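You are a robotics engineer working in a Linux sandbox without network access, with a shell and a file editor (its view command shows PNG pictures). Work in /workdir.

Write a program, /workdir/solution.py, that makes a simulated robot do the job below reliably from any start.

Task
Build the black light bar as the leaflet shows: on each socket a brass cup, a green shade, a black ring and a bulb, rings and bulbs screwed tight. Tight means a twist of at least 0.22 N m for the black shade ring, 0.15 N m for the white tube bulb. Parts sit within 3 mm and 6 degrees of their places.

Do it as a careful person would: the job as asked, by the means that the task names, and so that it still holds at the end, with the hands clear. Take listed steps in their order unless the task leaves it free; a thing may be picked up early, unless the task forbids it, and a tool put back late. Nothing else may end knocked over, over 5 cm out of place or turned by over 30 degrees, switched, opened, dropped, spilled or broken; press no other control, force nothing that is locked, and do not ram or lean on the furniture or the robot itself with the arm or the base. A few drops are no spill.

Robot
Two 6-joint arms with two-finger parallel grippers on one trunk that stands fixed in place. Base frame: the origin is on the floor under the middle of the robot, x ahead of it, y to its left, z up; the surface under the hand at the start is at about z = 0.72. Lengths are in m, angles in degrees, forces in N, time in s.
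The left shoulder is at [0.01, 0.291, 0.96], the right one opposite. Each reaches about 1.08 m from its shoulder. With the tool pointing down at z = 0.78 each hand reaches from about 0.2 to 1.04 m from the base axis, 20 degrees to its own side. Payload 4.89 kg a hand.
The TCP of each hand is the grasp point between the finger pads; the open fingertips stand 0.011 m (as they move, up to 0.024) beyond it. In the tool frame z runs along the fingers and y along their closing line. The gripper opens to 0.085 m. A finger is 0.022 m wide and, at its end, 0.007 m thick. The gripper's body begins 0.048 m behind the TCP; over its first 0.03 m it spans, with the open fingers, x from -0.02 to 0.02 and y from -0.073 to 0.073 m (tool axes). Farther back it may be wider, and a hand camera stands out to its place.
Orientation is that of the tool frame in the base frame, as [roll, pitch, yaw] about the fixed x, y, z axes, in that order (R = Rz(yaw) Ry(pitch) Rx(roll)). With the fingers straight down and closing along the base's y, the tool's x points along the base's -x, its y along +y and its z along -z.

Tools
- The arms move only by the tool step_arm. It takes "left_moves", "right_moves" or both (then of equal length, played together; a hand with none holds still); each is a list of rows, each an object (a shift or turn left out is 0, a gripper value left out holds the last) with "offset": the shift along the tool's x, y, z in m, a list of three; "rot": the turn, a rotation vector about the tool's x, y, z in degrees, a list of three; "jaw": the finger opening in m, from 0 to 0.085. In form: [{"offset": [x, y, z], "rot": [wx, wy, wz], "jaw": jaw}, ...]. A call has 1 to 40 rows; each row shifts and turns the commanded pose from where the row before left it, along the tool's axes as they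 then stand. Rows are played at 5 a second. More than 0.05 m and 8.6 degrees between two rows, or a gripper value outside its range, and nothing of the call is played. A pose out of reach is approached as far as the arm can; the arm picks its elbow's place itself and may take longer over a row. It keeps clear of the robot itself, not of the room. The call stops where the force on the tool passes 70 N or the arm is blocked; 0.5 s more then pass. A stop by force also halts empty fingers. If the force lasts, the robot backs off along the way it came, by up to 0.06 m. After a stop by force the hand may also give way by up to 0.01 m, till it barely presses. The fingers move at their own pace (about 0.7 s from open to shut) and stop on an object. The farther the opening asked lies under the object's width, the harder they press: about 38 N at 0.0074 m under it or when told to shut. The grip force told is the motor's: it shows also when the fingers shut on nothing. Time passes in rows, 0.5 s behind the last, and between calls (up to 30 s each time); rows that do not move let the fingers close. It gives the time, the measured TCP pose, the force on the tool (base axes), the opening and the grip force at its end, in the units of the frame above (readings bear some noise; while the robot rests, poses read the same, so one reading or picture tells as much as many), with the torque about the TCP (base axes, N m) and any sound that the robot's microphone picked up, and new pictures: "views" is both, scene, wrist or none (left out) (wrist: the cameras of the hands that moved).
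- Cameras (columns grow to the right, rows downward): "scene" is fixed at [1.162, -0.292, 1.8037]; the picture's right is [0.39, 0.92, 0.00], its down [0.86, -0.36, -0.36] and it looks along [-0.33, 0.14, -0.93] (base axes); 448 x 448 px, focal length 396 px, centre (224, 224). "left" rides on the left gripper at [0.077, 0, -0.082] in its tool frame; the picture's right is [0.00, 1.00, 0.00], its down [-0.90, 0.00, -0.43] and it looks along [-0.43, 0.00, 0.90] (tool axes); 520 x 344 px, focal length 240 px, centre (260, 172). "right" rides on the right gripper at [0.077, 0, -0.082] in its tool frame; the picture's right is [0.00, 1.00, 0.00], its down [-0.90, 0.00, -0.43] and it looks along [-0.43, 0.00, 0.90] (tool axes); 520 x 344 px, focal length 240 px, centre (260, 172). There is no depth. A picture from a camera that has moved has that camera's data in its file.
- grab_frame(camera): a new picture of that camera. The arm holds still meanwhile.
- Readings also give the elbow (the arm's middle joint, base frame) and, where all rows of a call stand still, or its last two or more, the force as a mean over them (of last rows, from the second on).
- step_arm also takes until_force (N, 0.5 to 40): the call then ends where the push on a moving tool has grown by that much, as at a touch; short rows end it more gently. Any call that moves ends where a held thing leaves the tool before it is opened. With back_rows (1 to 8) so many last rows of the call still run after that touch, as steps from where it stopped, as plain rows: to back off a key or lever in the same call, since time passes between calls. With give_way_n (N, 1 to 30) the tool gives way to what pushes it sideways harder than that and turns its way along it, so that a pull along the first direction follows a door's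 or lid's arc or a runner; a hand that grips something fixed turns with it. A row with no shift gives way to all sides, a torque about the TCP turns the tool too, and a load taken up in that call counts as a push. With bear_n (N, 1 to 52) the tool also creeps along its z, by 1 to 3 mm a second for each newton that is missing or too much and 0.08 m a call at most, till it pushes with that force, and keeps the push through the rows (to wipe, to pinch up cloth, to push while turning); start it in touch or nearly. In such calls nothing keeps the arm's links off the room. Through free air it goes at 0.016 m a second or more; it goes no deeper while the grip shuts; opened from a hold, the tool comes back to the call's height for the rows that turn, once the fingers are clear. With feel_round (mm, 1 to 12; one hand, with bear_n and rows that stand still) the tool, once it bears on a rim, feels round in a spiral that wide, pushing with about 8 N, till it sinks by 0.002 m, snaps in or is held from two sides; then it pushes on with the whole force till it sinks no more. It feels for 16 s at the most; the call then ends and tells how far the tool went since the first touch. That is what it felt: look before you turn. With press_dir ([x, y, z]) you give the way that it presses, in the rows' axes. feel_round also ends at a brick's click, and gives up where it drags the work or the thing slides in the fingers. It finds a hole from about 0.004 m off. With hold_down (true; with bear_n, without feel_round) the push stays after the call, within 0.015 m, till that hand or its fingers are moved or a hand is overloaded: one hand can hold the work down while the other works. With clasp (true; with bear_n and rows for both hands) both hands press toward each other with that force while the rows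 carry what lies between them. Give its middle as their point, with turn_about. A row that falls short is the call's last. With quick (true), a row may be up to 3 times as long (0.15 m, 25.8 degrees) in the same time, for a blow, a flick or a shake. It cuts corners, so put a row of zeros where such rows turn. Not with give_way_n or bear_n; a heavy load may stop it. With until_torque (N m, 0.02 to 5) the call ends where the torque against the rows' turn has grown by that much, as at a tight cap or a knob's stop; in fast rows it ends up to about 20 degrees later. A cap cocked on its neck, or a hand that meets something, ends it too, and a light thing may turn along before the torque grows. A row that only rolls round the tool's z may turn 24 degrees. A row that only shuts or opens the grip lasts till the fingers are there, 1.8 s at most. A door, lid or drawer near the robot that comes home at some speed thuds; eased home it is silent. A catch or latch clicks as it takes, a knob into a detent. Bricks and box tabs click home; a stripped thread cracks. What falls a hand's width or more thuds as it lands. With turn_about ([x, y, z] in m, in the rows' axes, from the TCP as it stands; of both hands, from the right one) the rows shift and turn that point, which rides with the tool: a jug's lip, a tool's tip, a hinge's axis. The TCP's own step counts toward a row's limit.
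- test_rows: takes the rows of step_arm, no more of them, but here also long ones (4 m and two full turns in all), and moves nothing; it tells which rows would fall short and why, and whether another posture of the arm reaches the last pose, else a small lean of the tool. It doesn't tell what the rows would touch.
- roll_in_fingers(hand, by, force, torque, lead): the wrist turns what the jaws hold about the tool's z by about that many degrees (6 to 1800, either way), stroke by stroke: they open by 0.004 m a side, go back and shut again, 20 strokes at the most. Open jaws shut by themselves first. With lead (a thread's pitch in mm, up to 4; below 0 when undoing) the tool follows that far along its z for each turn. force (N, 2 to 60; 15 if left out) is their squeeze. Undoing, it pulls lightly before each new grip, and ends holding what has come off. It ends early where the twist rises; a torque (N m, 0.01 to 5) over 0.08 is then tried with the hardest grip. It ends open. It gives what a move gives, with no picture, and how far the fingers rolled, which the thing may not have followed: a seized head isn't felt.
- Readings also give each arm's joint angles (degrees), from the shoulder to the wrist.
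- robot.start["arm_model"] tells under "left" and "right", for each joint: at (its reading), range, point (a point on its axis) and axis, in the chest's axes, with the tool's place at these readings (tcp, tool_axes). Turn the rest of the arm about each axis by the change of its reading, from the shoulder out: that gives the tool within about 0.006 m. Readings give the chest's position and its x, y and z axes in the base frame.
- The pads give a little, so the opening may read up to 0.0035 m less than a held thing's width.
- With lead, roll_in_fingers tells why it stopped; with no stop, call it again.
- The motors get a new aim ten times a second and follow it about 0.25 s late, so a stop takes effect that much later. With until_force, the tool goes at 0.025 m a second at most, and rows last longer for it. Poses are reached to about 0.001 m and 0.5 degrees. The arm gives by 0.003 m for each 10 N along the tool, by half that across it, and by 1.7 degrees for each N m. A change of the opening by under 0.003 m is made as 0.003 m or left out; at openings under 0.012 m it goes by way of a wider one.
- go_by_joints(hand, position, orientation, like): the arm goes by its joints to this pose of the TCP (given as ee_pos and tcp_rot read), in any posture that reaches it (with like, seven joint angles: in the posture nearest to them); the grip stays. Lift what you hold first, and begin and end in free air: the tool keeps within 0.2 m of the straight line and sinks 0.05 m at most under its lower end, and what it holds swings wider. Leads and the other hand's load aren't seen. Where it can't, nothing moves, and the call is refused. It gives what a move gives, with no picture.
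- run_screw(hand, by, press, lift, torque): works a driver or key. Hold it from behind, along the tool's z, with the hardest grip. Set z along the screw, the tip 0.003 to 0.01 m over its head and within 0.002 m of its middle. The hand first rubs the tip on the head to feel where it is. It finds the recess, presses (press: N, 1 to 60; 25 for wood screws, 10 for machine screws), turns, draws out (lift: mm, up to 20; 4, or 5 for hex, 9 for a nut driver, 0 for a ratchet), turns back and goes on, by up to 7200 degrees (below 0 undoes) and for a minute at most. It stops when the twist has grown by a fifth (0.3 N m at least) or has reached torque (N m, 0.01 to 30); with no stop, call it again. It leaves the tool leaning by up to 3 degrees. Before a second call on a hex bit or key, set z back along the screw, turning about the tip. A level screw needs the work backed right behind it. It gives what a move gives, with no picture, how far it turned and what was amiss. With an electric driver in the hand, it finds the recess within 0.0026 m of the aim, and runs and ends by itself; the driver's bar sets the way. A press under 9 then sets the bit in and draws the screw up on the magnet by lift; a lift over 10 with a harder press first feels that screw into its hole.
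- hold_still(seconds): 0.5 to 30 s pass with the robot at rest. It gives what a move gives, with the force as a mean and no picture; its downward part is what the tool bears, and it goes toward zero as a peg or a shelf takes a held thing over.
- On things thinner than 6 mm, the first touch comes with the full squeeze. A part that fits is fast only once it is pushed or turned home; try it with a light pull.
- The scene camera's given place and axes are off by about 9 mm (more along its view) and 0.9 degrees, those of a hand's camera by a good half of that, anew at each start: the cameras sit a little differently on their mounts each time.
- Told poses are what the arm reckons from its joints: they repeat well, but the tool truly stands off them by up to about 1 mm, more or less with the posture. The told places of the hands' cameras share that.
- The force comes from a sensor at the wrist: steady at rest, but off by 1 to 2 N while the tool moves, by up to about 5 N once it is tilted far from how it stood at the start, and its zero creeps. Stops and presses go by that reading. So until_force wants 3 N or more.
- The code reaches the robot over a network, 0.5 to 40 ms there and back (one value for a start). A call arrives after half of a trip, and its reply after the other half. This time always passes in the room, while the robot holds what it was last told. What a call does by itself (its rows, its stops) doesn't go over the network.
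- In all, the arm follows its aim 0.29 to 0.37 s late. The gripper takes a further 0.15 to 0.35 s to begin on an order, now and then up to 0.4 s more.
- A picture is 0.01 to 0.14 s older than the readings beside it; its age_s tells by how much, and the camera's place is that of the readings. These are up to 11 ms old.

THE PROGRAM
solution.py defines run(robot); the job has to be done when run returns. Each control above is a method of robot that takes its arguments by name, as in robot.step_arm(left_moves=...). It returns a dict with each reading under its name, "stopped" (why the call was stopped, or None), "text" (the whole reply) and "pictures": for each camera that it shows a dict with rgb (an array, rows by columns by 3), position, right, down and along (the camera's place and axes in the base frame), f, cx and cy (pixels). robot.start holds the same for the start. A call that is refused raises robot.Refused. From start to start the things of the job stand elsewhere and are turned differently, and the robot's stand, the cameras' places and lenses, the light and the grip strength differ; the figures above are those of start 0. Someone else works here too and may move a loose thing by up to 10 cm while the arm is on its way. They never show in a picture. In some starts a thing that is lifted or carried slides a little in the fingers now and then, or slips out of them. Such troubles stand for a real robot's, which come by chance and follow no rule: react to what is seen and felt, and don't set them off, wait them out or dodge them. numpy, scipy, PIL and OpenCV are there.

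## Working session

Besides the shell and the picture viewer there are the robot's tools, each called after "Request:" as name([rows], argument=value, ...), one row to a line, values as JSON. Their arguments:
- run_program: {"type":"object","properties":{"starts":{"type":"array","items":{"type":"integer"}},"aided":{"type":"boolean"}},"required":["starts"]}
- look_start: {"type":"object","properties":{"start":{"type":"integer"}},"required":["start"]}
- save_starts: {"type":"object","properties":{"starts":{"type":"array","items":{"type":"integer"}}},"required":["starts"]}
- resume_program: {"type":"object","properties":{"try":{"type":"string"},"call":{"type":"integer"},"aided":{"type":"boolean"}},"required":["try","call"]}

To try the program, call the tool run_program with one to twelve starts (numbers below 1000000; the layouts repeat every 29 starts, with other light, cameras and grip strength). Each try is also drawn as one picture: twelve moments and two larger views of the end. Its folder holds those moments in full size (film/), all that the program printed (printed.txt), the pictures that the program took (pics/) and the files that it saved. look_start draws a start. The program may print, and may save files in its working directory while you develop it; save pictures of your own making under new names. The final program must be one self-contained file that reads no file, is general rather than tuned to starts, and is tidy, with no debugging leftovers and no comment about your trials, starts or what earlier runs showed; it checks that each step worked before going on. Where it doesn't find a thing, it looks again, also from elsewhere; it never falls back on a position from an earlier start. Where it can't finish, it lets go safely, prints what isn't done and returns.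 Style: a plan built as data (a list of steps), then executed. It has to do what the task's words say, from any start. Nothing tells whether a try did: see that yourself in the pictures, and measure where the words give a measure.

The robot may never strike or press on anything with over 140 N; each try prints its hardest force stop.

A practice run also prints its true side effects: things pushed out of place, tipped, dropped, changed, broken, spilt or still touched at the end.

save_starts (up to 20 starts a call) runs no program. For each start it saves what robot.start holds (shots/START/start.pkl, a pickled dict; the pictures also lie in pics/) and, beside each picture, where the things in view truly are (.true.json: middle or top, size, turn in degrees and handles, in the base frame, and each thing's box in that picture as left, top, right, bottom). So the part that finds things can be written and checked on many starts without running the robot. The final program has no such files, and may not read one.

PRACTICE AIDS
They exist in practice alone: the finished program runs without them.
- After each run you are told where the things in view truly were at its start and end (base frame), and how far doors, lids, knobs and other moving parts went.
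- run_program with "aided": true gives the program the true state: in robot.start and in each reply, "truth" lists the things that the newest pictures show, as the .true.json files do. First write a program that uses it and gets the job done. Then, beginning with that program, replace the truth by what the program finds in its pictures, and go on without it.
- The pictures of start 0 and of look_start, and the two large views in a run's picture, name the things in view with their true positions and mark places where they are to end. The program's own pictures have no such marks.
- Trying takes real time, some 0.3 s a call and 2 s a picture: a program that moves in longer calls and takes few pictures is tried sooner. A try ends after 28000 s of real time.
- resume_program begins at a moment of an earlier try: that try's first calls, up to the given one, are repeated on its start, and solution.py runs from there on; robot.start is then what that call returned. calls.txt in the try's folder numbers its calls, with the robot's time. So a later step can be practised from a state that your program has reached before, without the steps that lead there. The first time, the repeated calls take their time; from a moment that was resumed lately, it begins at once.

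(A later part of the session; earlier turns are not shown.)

View /workdir/v/a.png

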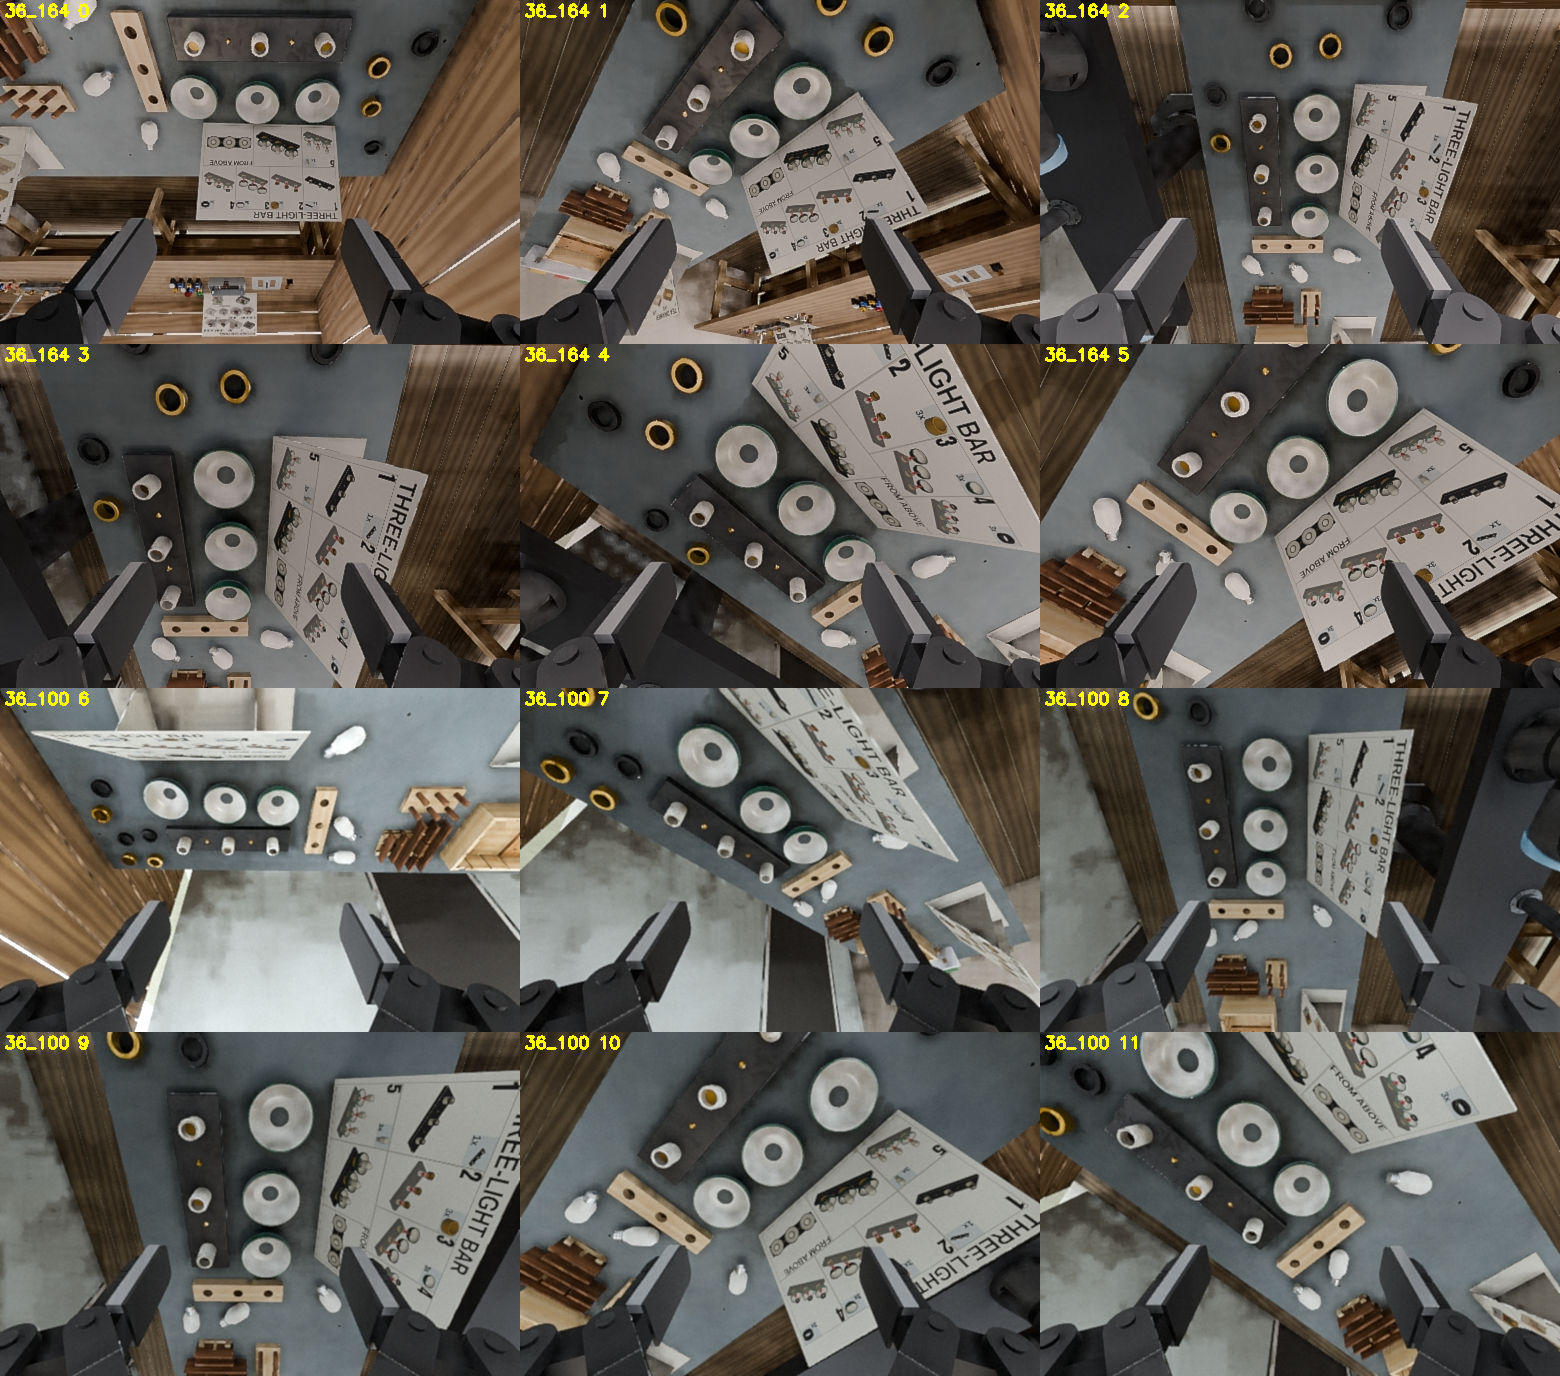

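```bash
cd /workdir && wc -l src/*.py && cat src/a_shapes.py
```

```text
   295 src/a_shapes.py
   246 src/b_arm.py
   338 src/c_plan.py
   293 src/d_vision.py
   182 src/e_hand.py
   348 src/f_survey.py
   277 src/g_job.py
  1979 total
"""Build the three-light bar: on every socket a cup, a shade, a ring and a bulb.

The scene camera gives the lay of the bench. The hand cameras, calibrated on the
sockets, give exact places. Grasps and paths are chosen against a model of the
room, parts are seated by feel, and every step is checked before the next.
Lengths are in metres, angles in degrees, poses are 4x4 matrices in the base frame.
"""

from copy import copy
from dataclasses import dataclass, field
from itertools import combinations, islice, permutations, product
from typing import NamedTuple

import cv2
import numpy as np
from scipy.spatial.transform import Rotation

X, Y, Z = np.eye(3)
TABLE = 0.72
SOCKETS = (-0.15, 0.0, 0.15)
SOCKET_TOP = 0.074
BLOCK_HOLES = (-0.085, 0.0, 0.085)


class Trouble(Exception):
    """A step did not go as planned."""


# --------------------------------------------------------------------------- poses

def unit(vectors):
    return vectors / np.maximum(np.linalg.norm(vectors, axis=-1, keepdims=True), 1e-12)


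def frame(axes=np.eye(3), origin=(0.0, 0.0, 0.0)):
    axes, origin = np.asarray(axes, float), np.asarray(origin, float)
    pose = np.zeros(np.broadcast_shapes(axes.shape[:-2], origin.shape[:-1]) + (4, 4))
    pose[..., :3, :3], pose[..., :3, 3], pose[..., 3, 3] = axes, origin, 1.0
    return pose


def shift(offset):
    return frame(origin=offset)


def turn(axis, degrees):
    return frame(Rotation.from_rotvec(np.multiply.outer(np.radians(degrees), axis)).as_matrix())


def place(pose, points):
    """Points given in the pose's frame, in the outer frame."""
    return np.asarray(points) @ pose[:3, :3].T + pose[:3, 3]


def local(pose, points):
    """Points given in the outer frame, in the pose's frame."""
    return (np.asarray(points) - pose[:3, 3]) @ pose[:3, :3]


def angle(a, b):
    return np.degrees(np.arccos(np.clip(unit(a) @ unit(b), -1.0, 1.0)))


def swing(a, b):
    """The shortest turn that takes direction a to direction b."""
    return turn(unit(np.cross(a, b)), angle(a, b))


def about(point, motion):
    return shift(point) @ motion @ shift(-np.asarray(point))


def gap(a, b):
    """Distance and angle between two poses."""
    turned = Rotation.from_matrix(a[:3, :3].T @ b[:3, :3]).magnitude()
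    return np.linalg.norm(a[:3, 3] - b[:3, 3]), np.degrees(turned)


# -------------------------------------------------------------------------- shapes

# How the inner side of an edge differs from its outer side, as weights on log(r, g, b).
BRIGHT = np.array([1.0, 1.0, 1.0]) / 3
DARK = -BRIGHT
WARM = np.array([0.6, 0.0, -0.6])
EITHER = np.zeros(3)


class Edges(NamedTuple):
    """Points on edges, with the edge's run, its outer side and its colour step."""
    points: np.ndarray
    runs: np.ndarray
    outs: np.ndarray
    cues: np.ndarray

    @staticmethod
    def join(pieces):
        return Edges(*(np.concatenate([np.broadcast_to(p[i], p[0].shape) for p in pieces]) for i in range(4)))

    def only(self, which):
        return Edges(*(column[which] for column in self))


def spokes(angles):
    return np.stack([np.cos(angles), np.sin(angles), np.zeros_like(angles)], -1)


def circle_edges(radius, height, side, cue):
    radial = spokes(np.linspace(0, 2 * np.pi, 48, endpoint=False))
    return radius * radial + height * Z, np.cross(Z, radial), side * radial, cue


class Lathe:
    """A solid of revolution about z; outer runs up its outside, inner back down its inside."""

    CELL = 0.0005

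    def __init__(self, outer, inner, cue, circles=(), at=(0, 0, 0)):
        self.outer, self.cue, self.at = np.array(outer, float), cue, np.array(at, float)
        self.circles = [circle_edges(*circle) for circle in circles]
        section = np.array(list(outer) + list(inner), float)
        self.corner = np.array([-0.02, section[:, 1].min() - 0.03])
        size = np.ceil((section.max(0) + 0.03 - self.corner) / self.CELL).astype(int)
        section[section[:, 0] == 0, 0] = self.corner[0]
        solid = np.zeros(size[::-1], np.uint8)
        cv2.fillPoly(solid, [np.rint((section - self.corner) / self.CELL).astype(np.int32)], 1)
        outside, inside = (cv2.distanceTransform(m, cv2.DIST_L2, cv2.DIST_MASK_PRECISE) for m in (1 - solid, solid))
        self.field = (outside - np.maximum(inside - 1, 0)).T * self.CELL

    def distance(self, points):
        points = points - self.at
        cell = (np.stack([np.hypot(points[..., 0], points[..., 1]), points[..., 2]], -1) - self.corner) / self.CELL
        inside = np.clip(cell, 0, np.array(self.field.shape) - 1)
        index = np.rint(inside).astype(int)
        near, beyond = self.field[index[..., 0], index[..., 1]], np.linalg.norm(cell - inside, axis=-1) * self.CELL
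        return np.where(beyond > 0, np.hypot(near + beyond * 0.8, beyond * 0.6), near)

    def edges(self, eye):
        eye = eye - self.at
        runs = np.diff(self.outer, axis=0)
        normals = np.vstack([(0, -1), unit(runs[:, ::-1] * (1, -1)), (0, 1)])
        pieces = list(self.circles)
        for (radius, height), below, above in zip(self.outer, normals, normals[1:]):
            if below[0] * above[1] > below[1] * above[0]:
                points, along, radial, _ = circle_edges(radius, height, 1, self.cue)
                faces = [n[0] * radial + n[1] * Z for n in (below, above)]
                front = [((eye - points) * face).sum(1) > 0 for face in faces]
                rim = front[0] != front[1]
                pieces.append((points[rim], along[rim], (faces[0] + faces[1])[rim], self.cue))
        bearing, away = np.arctan2(eye[1], eye[0]), max(np.hypot(eye[0], eye[1]), 1e-9)
        for start, run, (out, up) in zip(self.outer, runs, normals[1:]):
            cosine = (start[0] - up / out * (eye[2] - start[1])) / away
            if abs(cosine) < 1:
                count = int(np.hypot(*run) / 0.003) + 1
                rings = start + run * ((np.arange(count) + 0.5) / count)[:, None]
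                for radial in spokes(bearing + np.arccos(cosine) * np.array([1, -1])):
                    pieces.append((rings[:, :1] * radial + rings[:, 1:] * Z, run[0] * radial + run[1] * Z,
                                   out * radial + up * Z, self.cue))
        edges = Edges.join(pieces)
        return edges._replace(points=edges.points + self.at)


class Box:
    """A box; its edges are its outline as seen from the eye, and the circles on its top."""

    def __init__(self, half, pose, cue=None, holes=()):
        self.half, self.pose, self.cue, self.holes = np.array(half, float), pose, cue, holes

    def distance(self, points):
        over = np.abs(local(self.pose, points)) - self.half
        return np.linalg.norm(np.maximum(over, 0), axis=-1) + np.minimum(over.max(-1), 0)

    def edges(self, eye):
        eye, axes = local(self.pose, eye), np.eye(3)
        pieces = [(np.zeros((0, 3)), X, X, EITHER)]
        for run in range(3 if self.cue is not None else 0):
            a, b = axes[run - 1], axes[run - 2]
            along = np.arange(-self.half[run] + 0.006, self.half[run] - 0.005, 0.01)[:, None] * axes[run]
            for one, two in ((a, b), (a, -b), (-a, b), (-a, -b)):
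                corner = (one + two) * self.half
                if ((eye - corner) @ one > 0) != ((eye - corner) @ two > 0):
                    pieces.append((corner + along, axes[run], one + two, self.cue))
        for centre, radius in self.holes:
            points, along, radial, cue = circle_edges(radius, self.half[2], 1, DARK)
            pieces.append(((points + centre)[::3], along[::3], radial[::3], cue))
        points, runs, outs, cues = Edges.join(pieces)
        return Edges(place(self.pose, points), runs @ self.pose[:3, :3].T, outs @ self.pose[:3, :3].T, cues)


def socket_shape(offset):
    return Lathe([(0.019, 0.025), (0.0188, 0.072), (0.018, SOCKET_TOP)],
                 [(0.0138, SOCKET_TOP), (0.0138, 0.052), (0, 0.052), (0, 0.025)],
                 BRIGHT, [(0.0138, SOCKET_TOP, -1, BRIGHT)], at=(offset, 0, 0))


class Kind(NamedTuple):
    """A sort of thing: its solids, its middle's height, its reach from there, its search grid."""
    solids: list
    middle: float
    size: float
    grid: float
    turn_step: float


KINDS = {
    "cup": Kind([Lathe([(0.0265, 0.0008), (0.0266, 0.0243), (0.0253, 0.026)], [(0.0197, 0.026), (0.0197, 0)],
                       WARM, [(0.0197, 0.026, -1, EITHER), (0.0199, 0, -1, WARM)])], 0.013, 0.031, 0.0035, 15),
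    "shade": Kind([Lathe([(0.038, 0), (0.052, 0.008), (0.0607, 0.02), (0.0626, 0.03), (0.0625, 0.043)],
                         [(0.06, 0.044), (0.06, 0.031), (0.057, 0.021), (0.049, 0.01), (0.037, 0.003),
                          (0.02, 0.003), (0.02, 0)],
                         EITHER, [(0.0598, 0.044, 1, BRIGHT), (0.0201, 0.0025, -1, BRIGHT)])], 0.022, 0.067, 0.007, 15),
    "ring": Kind([Lathe([(0.0272, 0.0005), (0.0272, 0.0154)], [(0.0192, 0.016), (0.0192, 0)],
                        DARK, [(0.0271, 0.0154, 1, EITHER), (0.0192, 0.0158, -1, EITHER), (0.0193, 0.0002, -1, DARK)])],
                 0.008, 0.029, 0.0035, 15),
    "bulb": Kind([Lathe([(0.009, 0.0012), (0.0126, 0.005), (0.0128, 0.024), (0.0138, 0.028), (0.0225, 0.046),
                         (0.0225, 0.087), (0.0154, 0.098), (0.0086, 0.1025)], [(0, 0.103), (0, 0)],
                        BRIGHT)], 0.0515, 0.054, 0.007, 18),
    "bar": Kind([Box((0.21, 0.05, 0.0125), shift((0, 0, 0.0125)))] + [socket_shape(s) for s in SOCKETS],
                0.037, 0.22, 0.008, 4),
    "socket": Kind([socket_shape(0)], 0.05, 0.032, 0.0035, 360),
    "block": Kind([Box((0.125, 0.03, 0.012), shift((0, 0, 0.012)), WARM, [((h, 0, 0), 0.014) for h in BLOCK_HOLES])],
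                  0.012, 0.13, 0.01, 6),
    "leaflet": Kind([Box((0.21, 0.151, 0.002), shift((0, -0.022, 0.133)) @ turn(X, 60.6), BRIGHT),
                     Box((0.21, 0.096, 0.002), shift((0, 0, 0.002))),
                     Box((0.14, 0.04, 0.08), shift((0, 0.05, 0.08)))], 0.133, 0.27, 0.016, 6),
}


@dataclass(eq=False)
class Thing:
    """A thing in the room. Its pose is at the middle of its foot, with z along its axis."""
    kind: str
    pose: np.ndarray
    proven: bool = False                        # whether a hand's camera has shown it well
    socket: int = None                          # the socket that it is on
    seated: bool = False                        # whether it sits there as it should
    refused: set = field(default_factory=set)   # the sockets whose thread doesn't take it
    rolled: float = 0.0                         # how far it has been screwed
    tight: bool = False

    @property
    def axis(self):
        return self.pose[:3, 2]

    @property
    def middle(self):
        return place(self.pose, KINDS[self.kind].middle * Z)

    @property
    def dim(self):
        """Whether it is a black ring on the table, whose edges are too faint to know it by."""
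        return self.kind == "ring" and self.middle[2] < TABLE + 0.03

    def distance(self, points):
        points = local(self.pose, points)
        return np.min([solid.distance(points) for solid in KINDS[self.kind].solids], axis=0)

    def edges(self, eye):
        """The edges that show from the eye, their outs square to the line of sight."""
        points, runs, outs, cues = Edges.join([s.edges(local(self.pose, eye)) for s in KINDS[self.kind].solids])
        points, runs, outs = place(self.pose, points), runs @ self.pose[:3, :3].T, outs @ self.pose[:3, :3].T
        across = unit(np.cross(runs, points - eye))
        if self.kind == "bulb" and self.pose[2, 3] > TABLE + 0.035:     # it may stand before a shade that is whiter
            cues = 0 * cues
        return Edges(points, runs, across * np.sign((across * outs).sum(1))[:, None], cues)

    def balls(self):
        """Centres and radii of balls that cover a part."""
        if self.kind == "bulb":
            heights, radii = np.array([(0.012, 0.015), (0.032, 0.018), (0.05, 0.023), (0.066, 0.023), (0.081, 0.024)]).T
            return place(self.pose, heights[:, None] * Z), radii
        bands = {"cup": [(0.021, 0.006, 0.008), (0.021, 0.02, 0.008)], "ring": [(0.021, 0.008, 0.009)],
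                 "shade": [(0.032, 0.009, 0.011), (0.048, 0.019, 0.012), (0.054, 0.036, 0.011)]}[self.kind]
        radial = spokes(np.linspace(0, 2 * np.pi, 14, endpoint=False))
        centres = np.concatenate([r * radial + h * Z for r, h, _ in bands])
        return place(self.pose, centres), np.repeat([b[2] for b in bands], len(radial))


def lying(kind):
    """The pose of a part that lies on its side on the table, with its middle over the origin."""
    height, tilt = {"bulb": (0.022, 93), "cup": (0.027, 90), "ring": (0.027, 90)}[kind]
    return shift((0, 0, TABLE + height)) @ turn(Y, tilt) @ shift(-KINDS[kind].middle * Z)


STANDING = shift(TABLE * Z)


def yawed(kind, rest):
    return turn(Z, np.arange(0.0, 360, KINDS[kind].turn_step)) @ rest


def usual_rests(kind):
    """The poses in which a thing is laid out on the table."""
    if kind in ("block", "leaflet"):
        return yawed(kind, STANDING)
    return yawed(kind, lying(kind)) if kind == "bulb" else STANDING[None]
```

```bash
cd /workdir && cat src/d_vision.py
```

```text
# -------------------------------------------------------------------------- vision

# Agreements between a thing and a picture: worth a closer look, there, well fitted, and beyond doubt.
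LIKELY, SEEN, GOOD, SURE = 0.36, 0.48, 0.62, 0.74


@dataclass(eq=False)
class Mount:
    """How a camera truly sits, in the frame in which it is told to sit."""
    pose: np.ndarray

    @property
    def middle(self):
        return np.zeros(3)


class Match(NamedTuple):
    """Edge points of a thing, in its own frame, and the lines in a picture on which they were seen."""
    view: "View"
    thing: Thing
    points: np.ndarray
    pixels: np.ndarray
    normals: np.ndarray
    weights: np.ndarray

    def misses(self):
        return ((self.view.pixels(place(self.thing.pose, self.points)) - self.pixels) * self.normals).sum(1)


class View:
    """A picture, the camera that took it, and balls round the parts of the robot that may be in the way."""

    def __init__(self, picture, mount, shields):
        self.told = frame(np.stack([picture[name] for name in ("right", "down", "along")], 1), picture["position"])
        self.mount, self.shields = mount, shields
        self.focal, self.centre = picture["f"], np.array([picture["cx"], picture["cy"]]) - 0.5
        self.rgb = cv2.GaussianBlur(np.asarray(picture["rgb"], np.float32), (0, 0), 0.6)

    @property
    def pose(self):
        return self.told @ self.mount.pose

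    @property
    def eye(self):
        return self.pose[:3, 3]

    def pixels(self, points):
        seen = local(self.pose, points)
        return seen[..., :2] / np.maximum(seen[..., 2:], 1e-3) * self.focal + self.centre

    def scale(self, point):
        """Pixels to the metre at a point."""
        return self.focal / max(local(self.pose, point)[2], 0.03)

    def sample(self, image, pixels):
        return cv2.remap(image, pixels.astype(np.float32), None, cv2.INTER_LINEAR, borderMode=cv2.BORDER_REPLICATE)

    def frames(self, pixels):
        return ((pixels > 2) & (pixels < np.array(self.rgb.shape[1::-1]) - 3)).all(-1)

    def shows(self, points, things, margin=-0.0004):
        """Which points are in the picture and hidden neither by the robot nor by one of the things."""
        free = self.frames(self.pixels(points))
        away = np.linalg.norm(points - self.eye, axis=1)
        rays = (points - self.eye) / away[:, None]
        for centres, radii, solid in [(*self.shields, None)] + [(t.middle[None], KINDS[t.kind].size, t) for t in things]:
            along = rays @ (centres - self.eye).T
            beside = ((centres - self.eye) ** 2).sum(1) - along ** 2
            if solid is None:
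                free &= ~((beside < (radii + margin) ** 2) & (along > 0) & (along < away[:, None])).any(1)
                continue
            crossing = np.flatnonzero(free & (beside[:, 0] < (radii + margin) ** 2) & (along[:, 0] - radii < away))
            depths = np.minimum(along[crossing] + np.linspace(-radii, radii, 90), away[crossing, None] - 0.002)
            free[crossing] = solid.distance(self.eye + depths[..., None] * rays[crossing, None]).min(1) > margin
        return free

    def edges(self, thing, things):
        edges = thing.edges(self.eye)
        return edges.only(self.shows(edges.points, {thing, *things}))

    def match(self, thing, things, reach):
        """Seek each visible edge point of a thing this many pixels to either side of where it should be."""
        points, runs, outs, cues = self.edges(thing, things)
        if not len(points):
            return Match(self, thing, points, np.zeros((0, 2)), np.zeros((0, 2)), np.zeros(0))
        pixels = self.pixels(points)
        normals = unit(self.pixels(points + 1e-4 * runs) - pixels)[:, ::-1] * (1, -1)
        normals *= np.sign(((self.pixels(points + 1e-4 * outs) - pixels) * normals).sum(1))[:, None]
        offsets = np.arange(-reach - 1.5, reach + 1.6, 0.5)
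        across = pixels[:, None] + offsets[:, None] * normals[:, None]
        profile = sum(self.sample(self.rgb, across + side * normals[:, None, ::-1] * (1, -1)) for side in (-1, 0, 1)) / 3
        step = (profile[:, :-4] - profile[:, 4:]) / (profile.mean((1, 2), keepdims=True) + 12)
        step = np.where(cues.any(1)[:, None], np.einsum("nmc,nc->nm", step, cues), np.abs(step).mean(2))
        before, here, after, offsets = step[:, :-2], step[:, 1:-1], step[:, 2:], offsets[3:-3]
        peaks = np.where((here >= before) & (here > after), here, 0)
        best = np.arange(len(points)), (np.tanh(peaks / 0.4) * np.exp(-(offsets / reach) ** 2 / 2)).argmax(1)
        fine = (before - after)[best] / np.minimum(4 * (before + after - 2 * here)[best], -1e-6)
        found = pixels + (offsets[best[1]] + np.clip(fine, -0.25, 0.25))[:, None] * normals
        weights = np.clip((peaks[best] - 0.03) / 0.12, 0, 1)
        return Match(self, thing, local(thing.pose, points), found, normals, weights)

    def agreement(self, thing, things, least=0.25):
        """The share of a thing's visible edges that the picture bears out; lower where less than the least share shows."""
        if thing.dim:
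            return float(self.likeness(thing, things, np.zeros((1, 3)))[0])
        match = self.match(thing, things, 2)
        slack = max(0.8, 0.0009 * self.scale(thing.middle))
        borne = np.minimum(2 * match.weights, 1) * np.exp(-(match.misses() / slack) ** 2 / 2)
        return float(borne.sum() / max(len(borne), least * len(thing.edges(self.eye).points)))

    def shading(self, thing):
        """Points on and around a black thing, and how dark each is, as a log, for three amounts of gloss on its top."""
        size, ahead = KINDS[thing.kind].size, unit(thing.middle - self.eye)
        disc = patch((0, 0), 1.5 * size, size / 8)
        disc = disc[np.linalg.norm(disc, axis=1) < 1.5 * size]
        rays = unit(place(shift(thing.middle) @ swing(Z, ahead), disc) - self.eye)
        depths = np.linalg.norm(thing.middle - self.eye) + np.linspace(-size, size, 60)
        along = self.eye + depths[:, None] * rays[:, None]
        inside = thing.distance(along) < 0.0003
        hit, surface = inside.any(1), along[np.arange(len(rays)), inside.argmax(1)]
        lit = hit & (thing.distance(surface + 0.002 * Z) > 0.0007)
        ground = self.eye + rays * (TABLE - self.eye[2]) / np.minimum(rays[:, 2:], -0.1)
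        beside = np.maximum(np.linalg.norm((ground - thing.middle)[:, :2], axis=1) - 0.8 * size, 0)
        shade = np.where(hit, 1.5, 0.75 * np.exp(-beside / 0.008))
        return np.where(hit[:, None], surface, ground), np.where(lit[:, None], (0.1, 0.35, 0.7), shade[:, None])

    def likeness(self, thing, things, offsets, thin=1):
        """How much the picture is like the shading of a black thing that is shifted by each of the offsets, from 0 to 1."""
        points, tones = (column[::thin] for column in self.shading(thing))
        if things:
            shown = self.shows(points, [other for other in things if other is not thing], 0.006)
            if shown.mean() < 0.4:
                return np.zeros(len(offsets))
            points, tones = points[shown], tones[shown]
        pixels = self.pixels(points + offsets[:, None])
        logs = np.log(self.sample(self.rgb, pixels) + 8)
        slopes = np.linalg.qr(np.c_[np.ones(len(tones)), pixels[0]])[0]
        light, shades = (rows - rows @ slopes @ slopes.T for rows in (logs.mean(2), tones.T))
        contrast = -light @ shades.T / (shades ** 2).sum(1)
        explained = ((unit(light) @ unit(shades).T) ** 2 * np.clip(contrast / 0.5, 0, 1)).max(1)
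        warmth = (logs[..., 0] - logs[..., 2])[:, tones[:, -1] > 0.4].mean(1)
        return explained * np.clip((0.3 - warmth) / 0.15, 0, 1) * self.frames(pixels).mean(1)

    def search(self, kind, rests, spots, count):
        """The poses, each a resting pose shifted to one of the spots, at which a thing's edges stand out most."""
        sort = KINDS[kind]
        spots = spots[self.frames(self.pixels(spots + place(rests[0], sort.middle * Z)))]
        if not len(spots):
            return []
        span = np.linalg.norm(self.eye - (spots.mean(0) + TABLE * Z))
        logs = np.log(cv2.GaussianBlur(self.rgb, (0, 0), max(0.3, 0.3 * sort.grid * self.focal / span)) + 12)
        tiles = np.unique(np.floor((spots - spots.min(0)) / (0.2 * span)), axis=0, return_inverse=True)[1].ravel()
        scores = np.zeros((len(spots), len(rests)))
        for tile, (index, rest) in product(range(tiles.max() + 1), enumerate(rests)):
            group = spots[tiles == tile]
            thing = Thing(kind, shift(group.mean(0)) @ rest)
            if thing.dim:
                scores[tiles == tile, index] = self.likeness(thing, [], group - group.mean(0), thin=3)
                continue
            edges = thing.edges(self.eye)
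            edges = edges.only(np.linspace(0, len(edges.points) - 1, 48).astype(int))
            inner, outer = (self.pixels(edges.points + side * sort.grid * edges.outs + (group - group.mean(0))[:, None])
                            for side in (-0.8, 0.8))
            step = self.sample(logs, inner) - self.sample(logs, outer)
            step = np.where(edges.cues.any(1), np.einsum("snc,nc->sn", step, edges.cues), np.abs(step.sum(2)) / 5)
            scores[tiles == tile, index] = (np.tanh(step / 0.2) * self.frames(outer)).mean(1)
        poses, best = [], scores.max(1)
        while len(poses) < count and best.max() > 0.1:
            spot = best.argmax()
            poses.append(shift(spots[spot]) @ rests[scores[spot].argmax()])
            best[np.linalg.norm(spots - spots[spot], axis=1) < 0.5 * sort.size] = 0
        return poses


class Freedom(NamedTuple):
    """How far something may be off: along and about three axes, in metres and degrees."""
    shifts: tuple
    turns: tuple
    axes: np.ndarray = np.eye(3)


ON_TABLE = Freedom((0.02, 0.02, 0.0001), (0.03, 0.03, 15))
ROUGHLY = Freedom((0.02, 0.02, 0.02), (0.03, 0.03, 15))
NEARLY_FIXED = Freedom((0.004, 0.004, 0.0001), (0.03, 0.03, 0.3))
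IN_BLOCK = Freedom((0.003, 0.003, 0.0001), (1, 1, 0.1))
ON_SOCKET = Freedom((0.002, 0.002, 0.01), (4, 4, 0.1))
ANYHOW = Freedom((0.01, 0.01, 0.01), (15, 15, 15))
HAND_CAMERA = Freedom((0.006, 0.006, 0.006), (0.6, 0.6, 0.6))
SCENE_CAMERA = Freedom((0.01, 0.01, 0.02), (1.0, 1.0, 1.0))


class Fit:
    """Moves things and camera mounts, within their freedom, until they agree with the edges in pictures."""

    def __init__(self, freedoms):
        self.freedoms = freedoms
        self.slots = {body: slice(6 * index, 6 * index + 6) for index, body in enumerate(freedoms)}
        self.starts = {body: (body.pose, body.middle) for body in freedoms}
        self.spread = np.concatenate([np.r_[f.shifts, np.radians(f.turns)] for f in freedoms.values()])
        self.state = np.zeros(len(self.spread))

    def slopes(self, match):
        """How the misses of a match change with the state."""
        view, thing = match.view, match.thing
        points = place(thing.pose, match.points)
        seen = local(view.pose, points)
        pull = np.c_[match.normals, -(match.normals * seen[:, :2]).sum(1) / seen[:, 2]] * view.focal / seen[:, 2:]
        slopes = np.zeros((len(points), len(self.state)))
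        for body, arms, pulls in ((view.mount, seen, -pull), (thing, points - thing.middle, pull @ view.pose[:3, :3].T)):
            if body in self.slots:
                axes = self.freedoms[body].axes
                slopes[:, self.slots[body]] = np.c_[pulls @ axes, np.cross(arms, pulls) @ axes]
        return slopes * self.spread

    def solve(self, matches, slack):
        """Settle on these matches; one that misses by much more than slack pixels counts for little."""
        for _ in range(4):
            stiffness, load = np.eye(len(self.state)), -self.state
            for match in matches:
                misses, slopes = match.misses(), self.slopes(match)
                weighted = slopes.T * match.weights / (1 + (misses / slack) ** 2)
                stiffness, load = stiffness + weighted @ slopes, load - weighted @ misses
            self.state = self.state + np.linalg.solve(stiffness, load)
            for body, (pose, middle) in self.starts.items():
                offset, spin = (self.state * self.spread)[self.slots[body]].reshape(2, 3) @ self.freedoms[body].axes.T
                body.pose = shift(offset) @ about(middle, frame(Rotation.from_rotvec(spin).as_matrix())) @ pose

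    def run(self, pairs, things, reach):
        """Match and solve in turn on pairs of a view and a thing, from this reach in metres down to a pixel or two."""
        for share in (1.0, 0.6, 0.3, 0.15, 0.0):
            reaches = [max(2.0, np.ceil(share * reach * view.scale(thing.middle))) for view, thing in pairs]
            matches = [view.match(thing, things, pixels) for (view, thing), pixels in zip(pairs, reaches)]
            self.solve(matches, max(reaches) / 4)


def snap(view, thing, others, freedom, reach):
    """Move a thing to where a view shows it, if that is within reach."""
    if thing.dim:
        for step in (reach / 2, reach / 6, reach / 18):
            offsets = patch((0, 0), 2 * step, step)
            likeness = view.likeness(thing, others, offsets)
            thing.pose = shift(offsets[likeness.argmax()] * (likeness.max() > 0)) @ thing.pose
    if not thing.dim or thing.axis[2] < 0.8 or view.scale(thing.middle) > 600:
        Fit({thing: freedom}).run([(view, thing)], others, reach / 3 if thing.dim else reach)


def locate(view, thing, others, freedom, motions, least=0.25, enough=GOOD, toll=0):
    """Fit a thing from where it should be and, till it fits well enough, from after each of these motions.

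    Returns the best agreement, less a toll for each metre moved, and its pose; the thing itself stays as it is."""
    best = 0.0, thing.pose
    for motion in [np.eye(4), *motions]:
        if best[0] < enough:
            trial = Thing(thing.kind, motion @ thing.pose)
            snap(view, trial, others, freedom, 0.004)
            merit = view.agreement(trial, others, least) - toll * gap(thing.pose, trial.pose)[0]
            best = max(best, (merit, trial.pose), key=lambda pair: pair[0])
    return best


def nudges(*distances):
    """Level shifts to all sides by each of these distances."""
    return shift([way * distance for distance in distances
                  for way in spokes(np.linspace(0, 2 * np.pi, round(distance / 0.001), endpoint=False))])


def patch(centre, half, step):
    """A square grid of spots on the floor plan."""
    axes = [np.arange(middle - reach, middle + reach + 1e-9, step) for middle, reach in zip(centre[:2], np.broadcast_to(half, 2))]
    return np.stack(np.meshgrid(*axes, [0.0]), -1).reshape(-1, 3)


def overlaps(thing, others):
    if thing.kind not in PARTS:
        return any(other.distance(thing.middle) < 0.01 for other in others)
    centres, radii = thing.balls()
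    if thing.kind == "bulb" and thing.axis[2] > 0.8:
        others = [other for other in others if other.kind != "block"]
    return any((other.distance(centres) - 0.3 * radii).min() < 0 or
               np.linalg.norm(other.middle - thing.middle) < 0.02 for other in others)


def candidates(view, kind, rests, spots, known, count):
    """Things of a kind that a view may show on these spots, each with its agreement, the likeliest first."""
    found = []
    for pose in view.search(kind, rests, spots, count):
        thing = Thing(kind, pose)
        snap(view, thing, known, ROUGHLY if kind == "leaflet" else ON_TABLE, 1.5 * KINDS[kind].grid)
        if not overlaps(thing, known):
            found.append((view.agreement(thing, known, 0.6), thing))
    return sorted(found, key=lambda pair: -pair[0])
```

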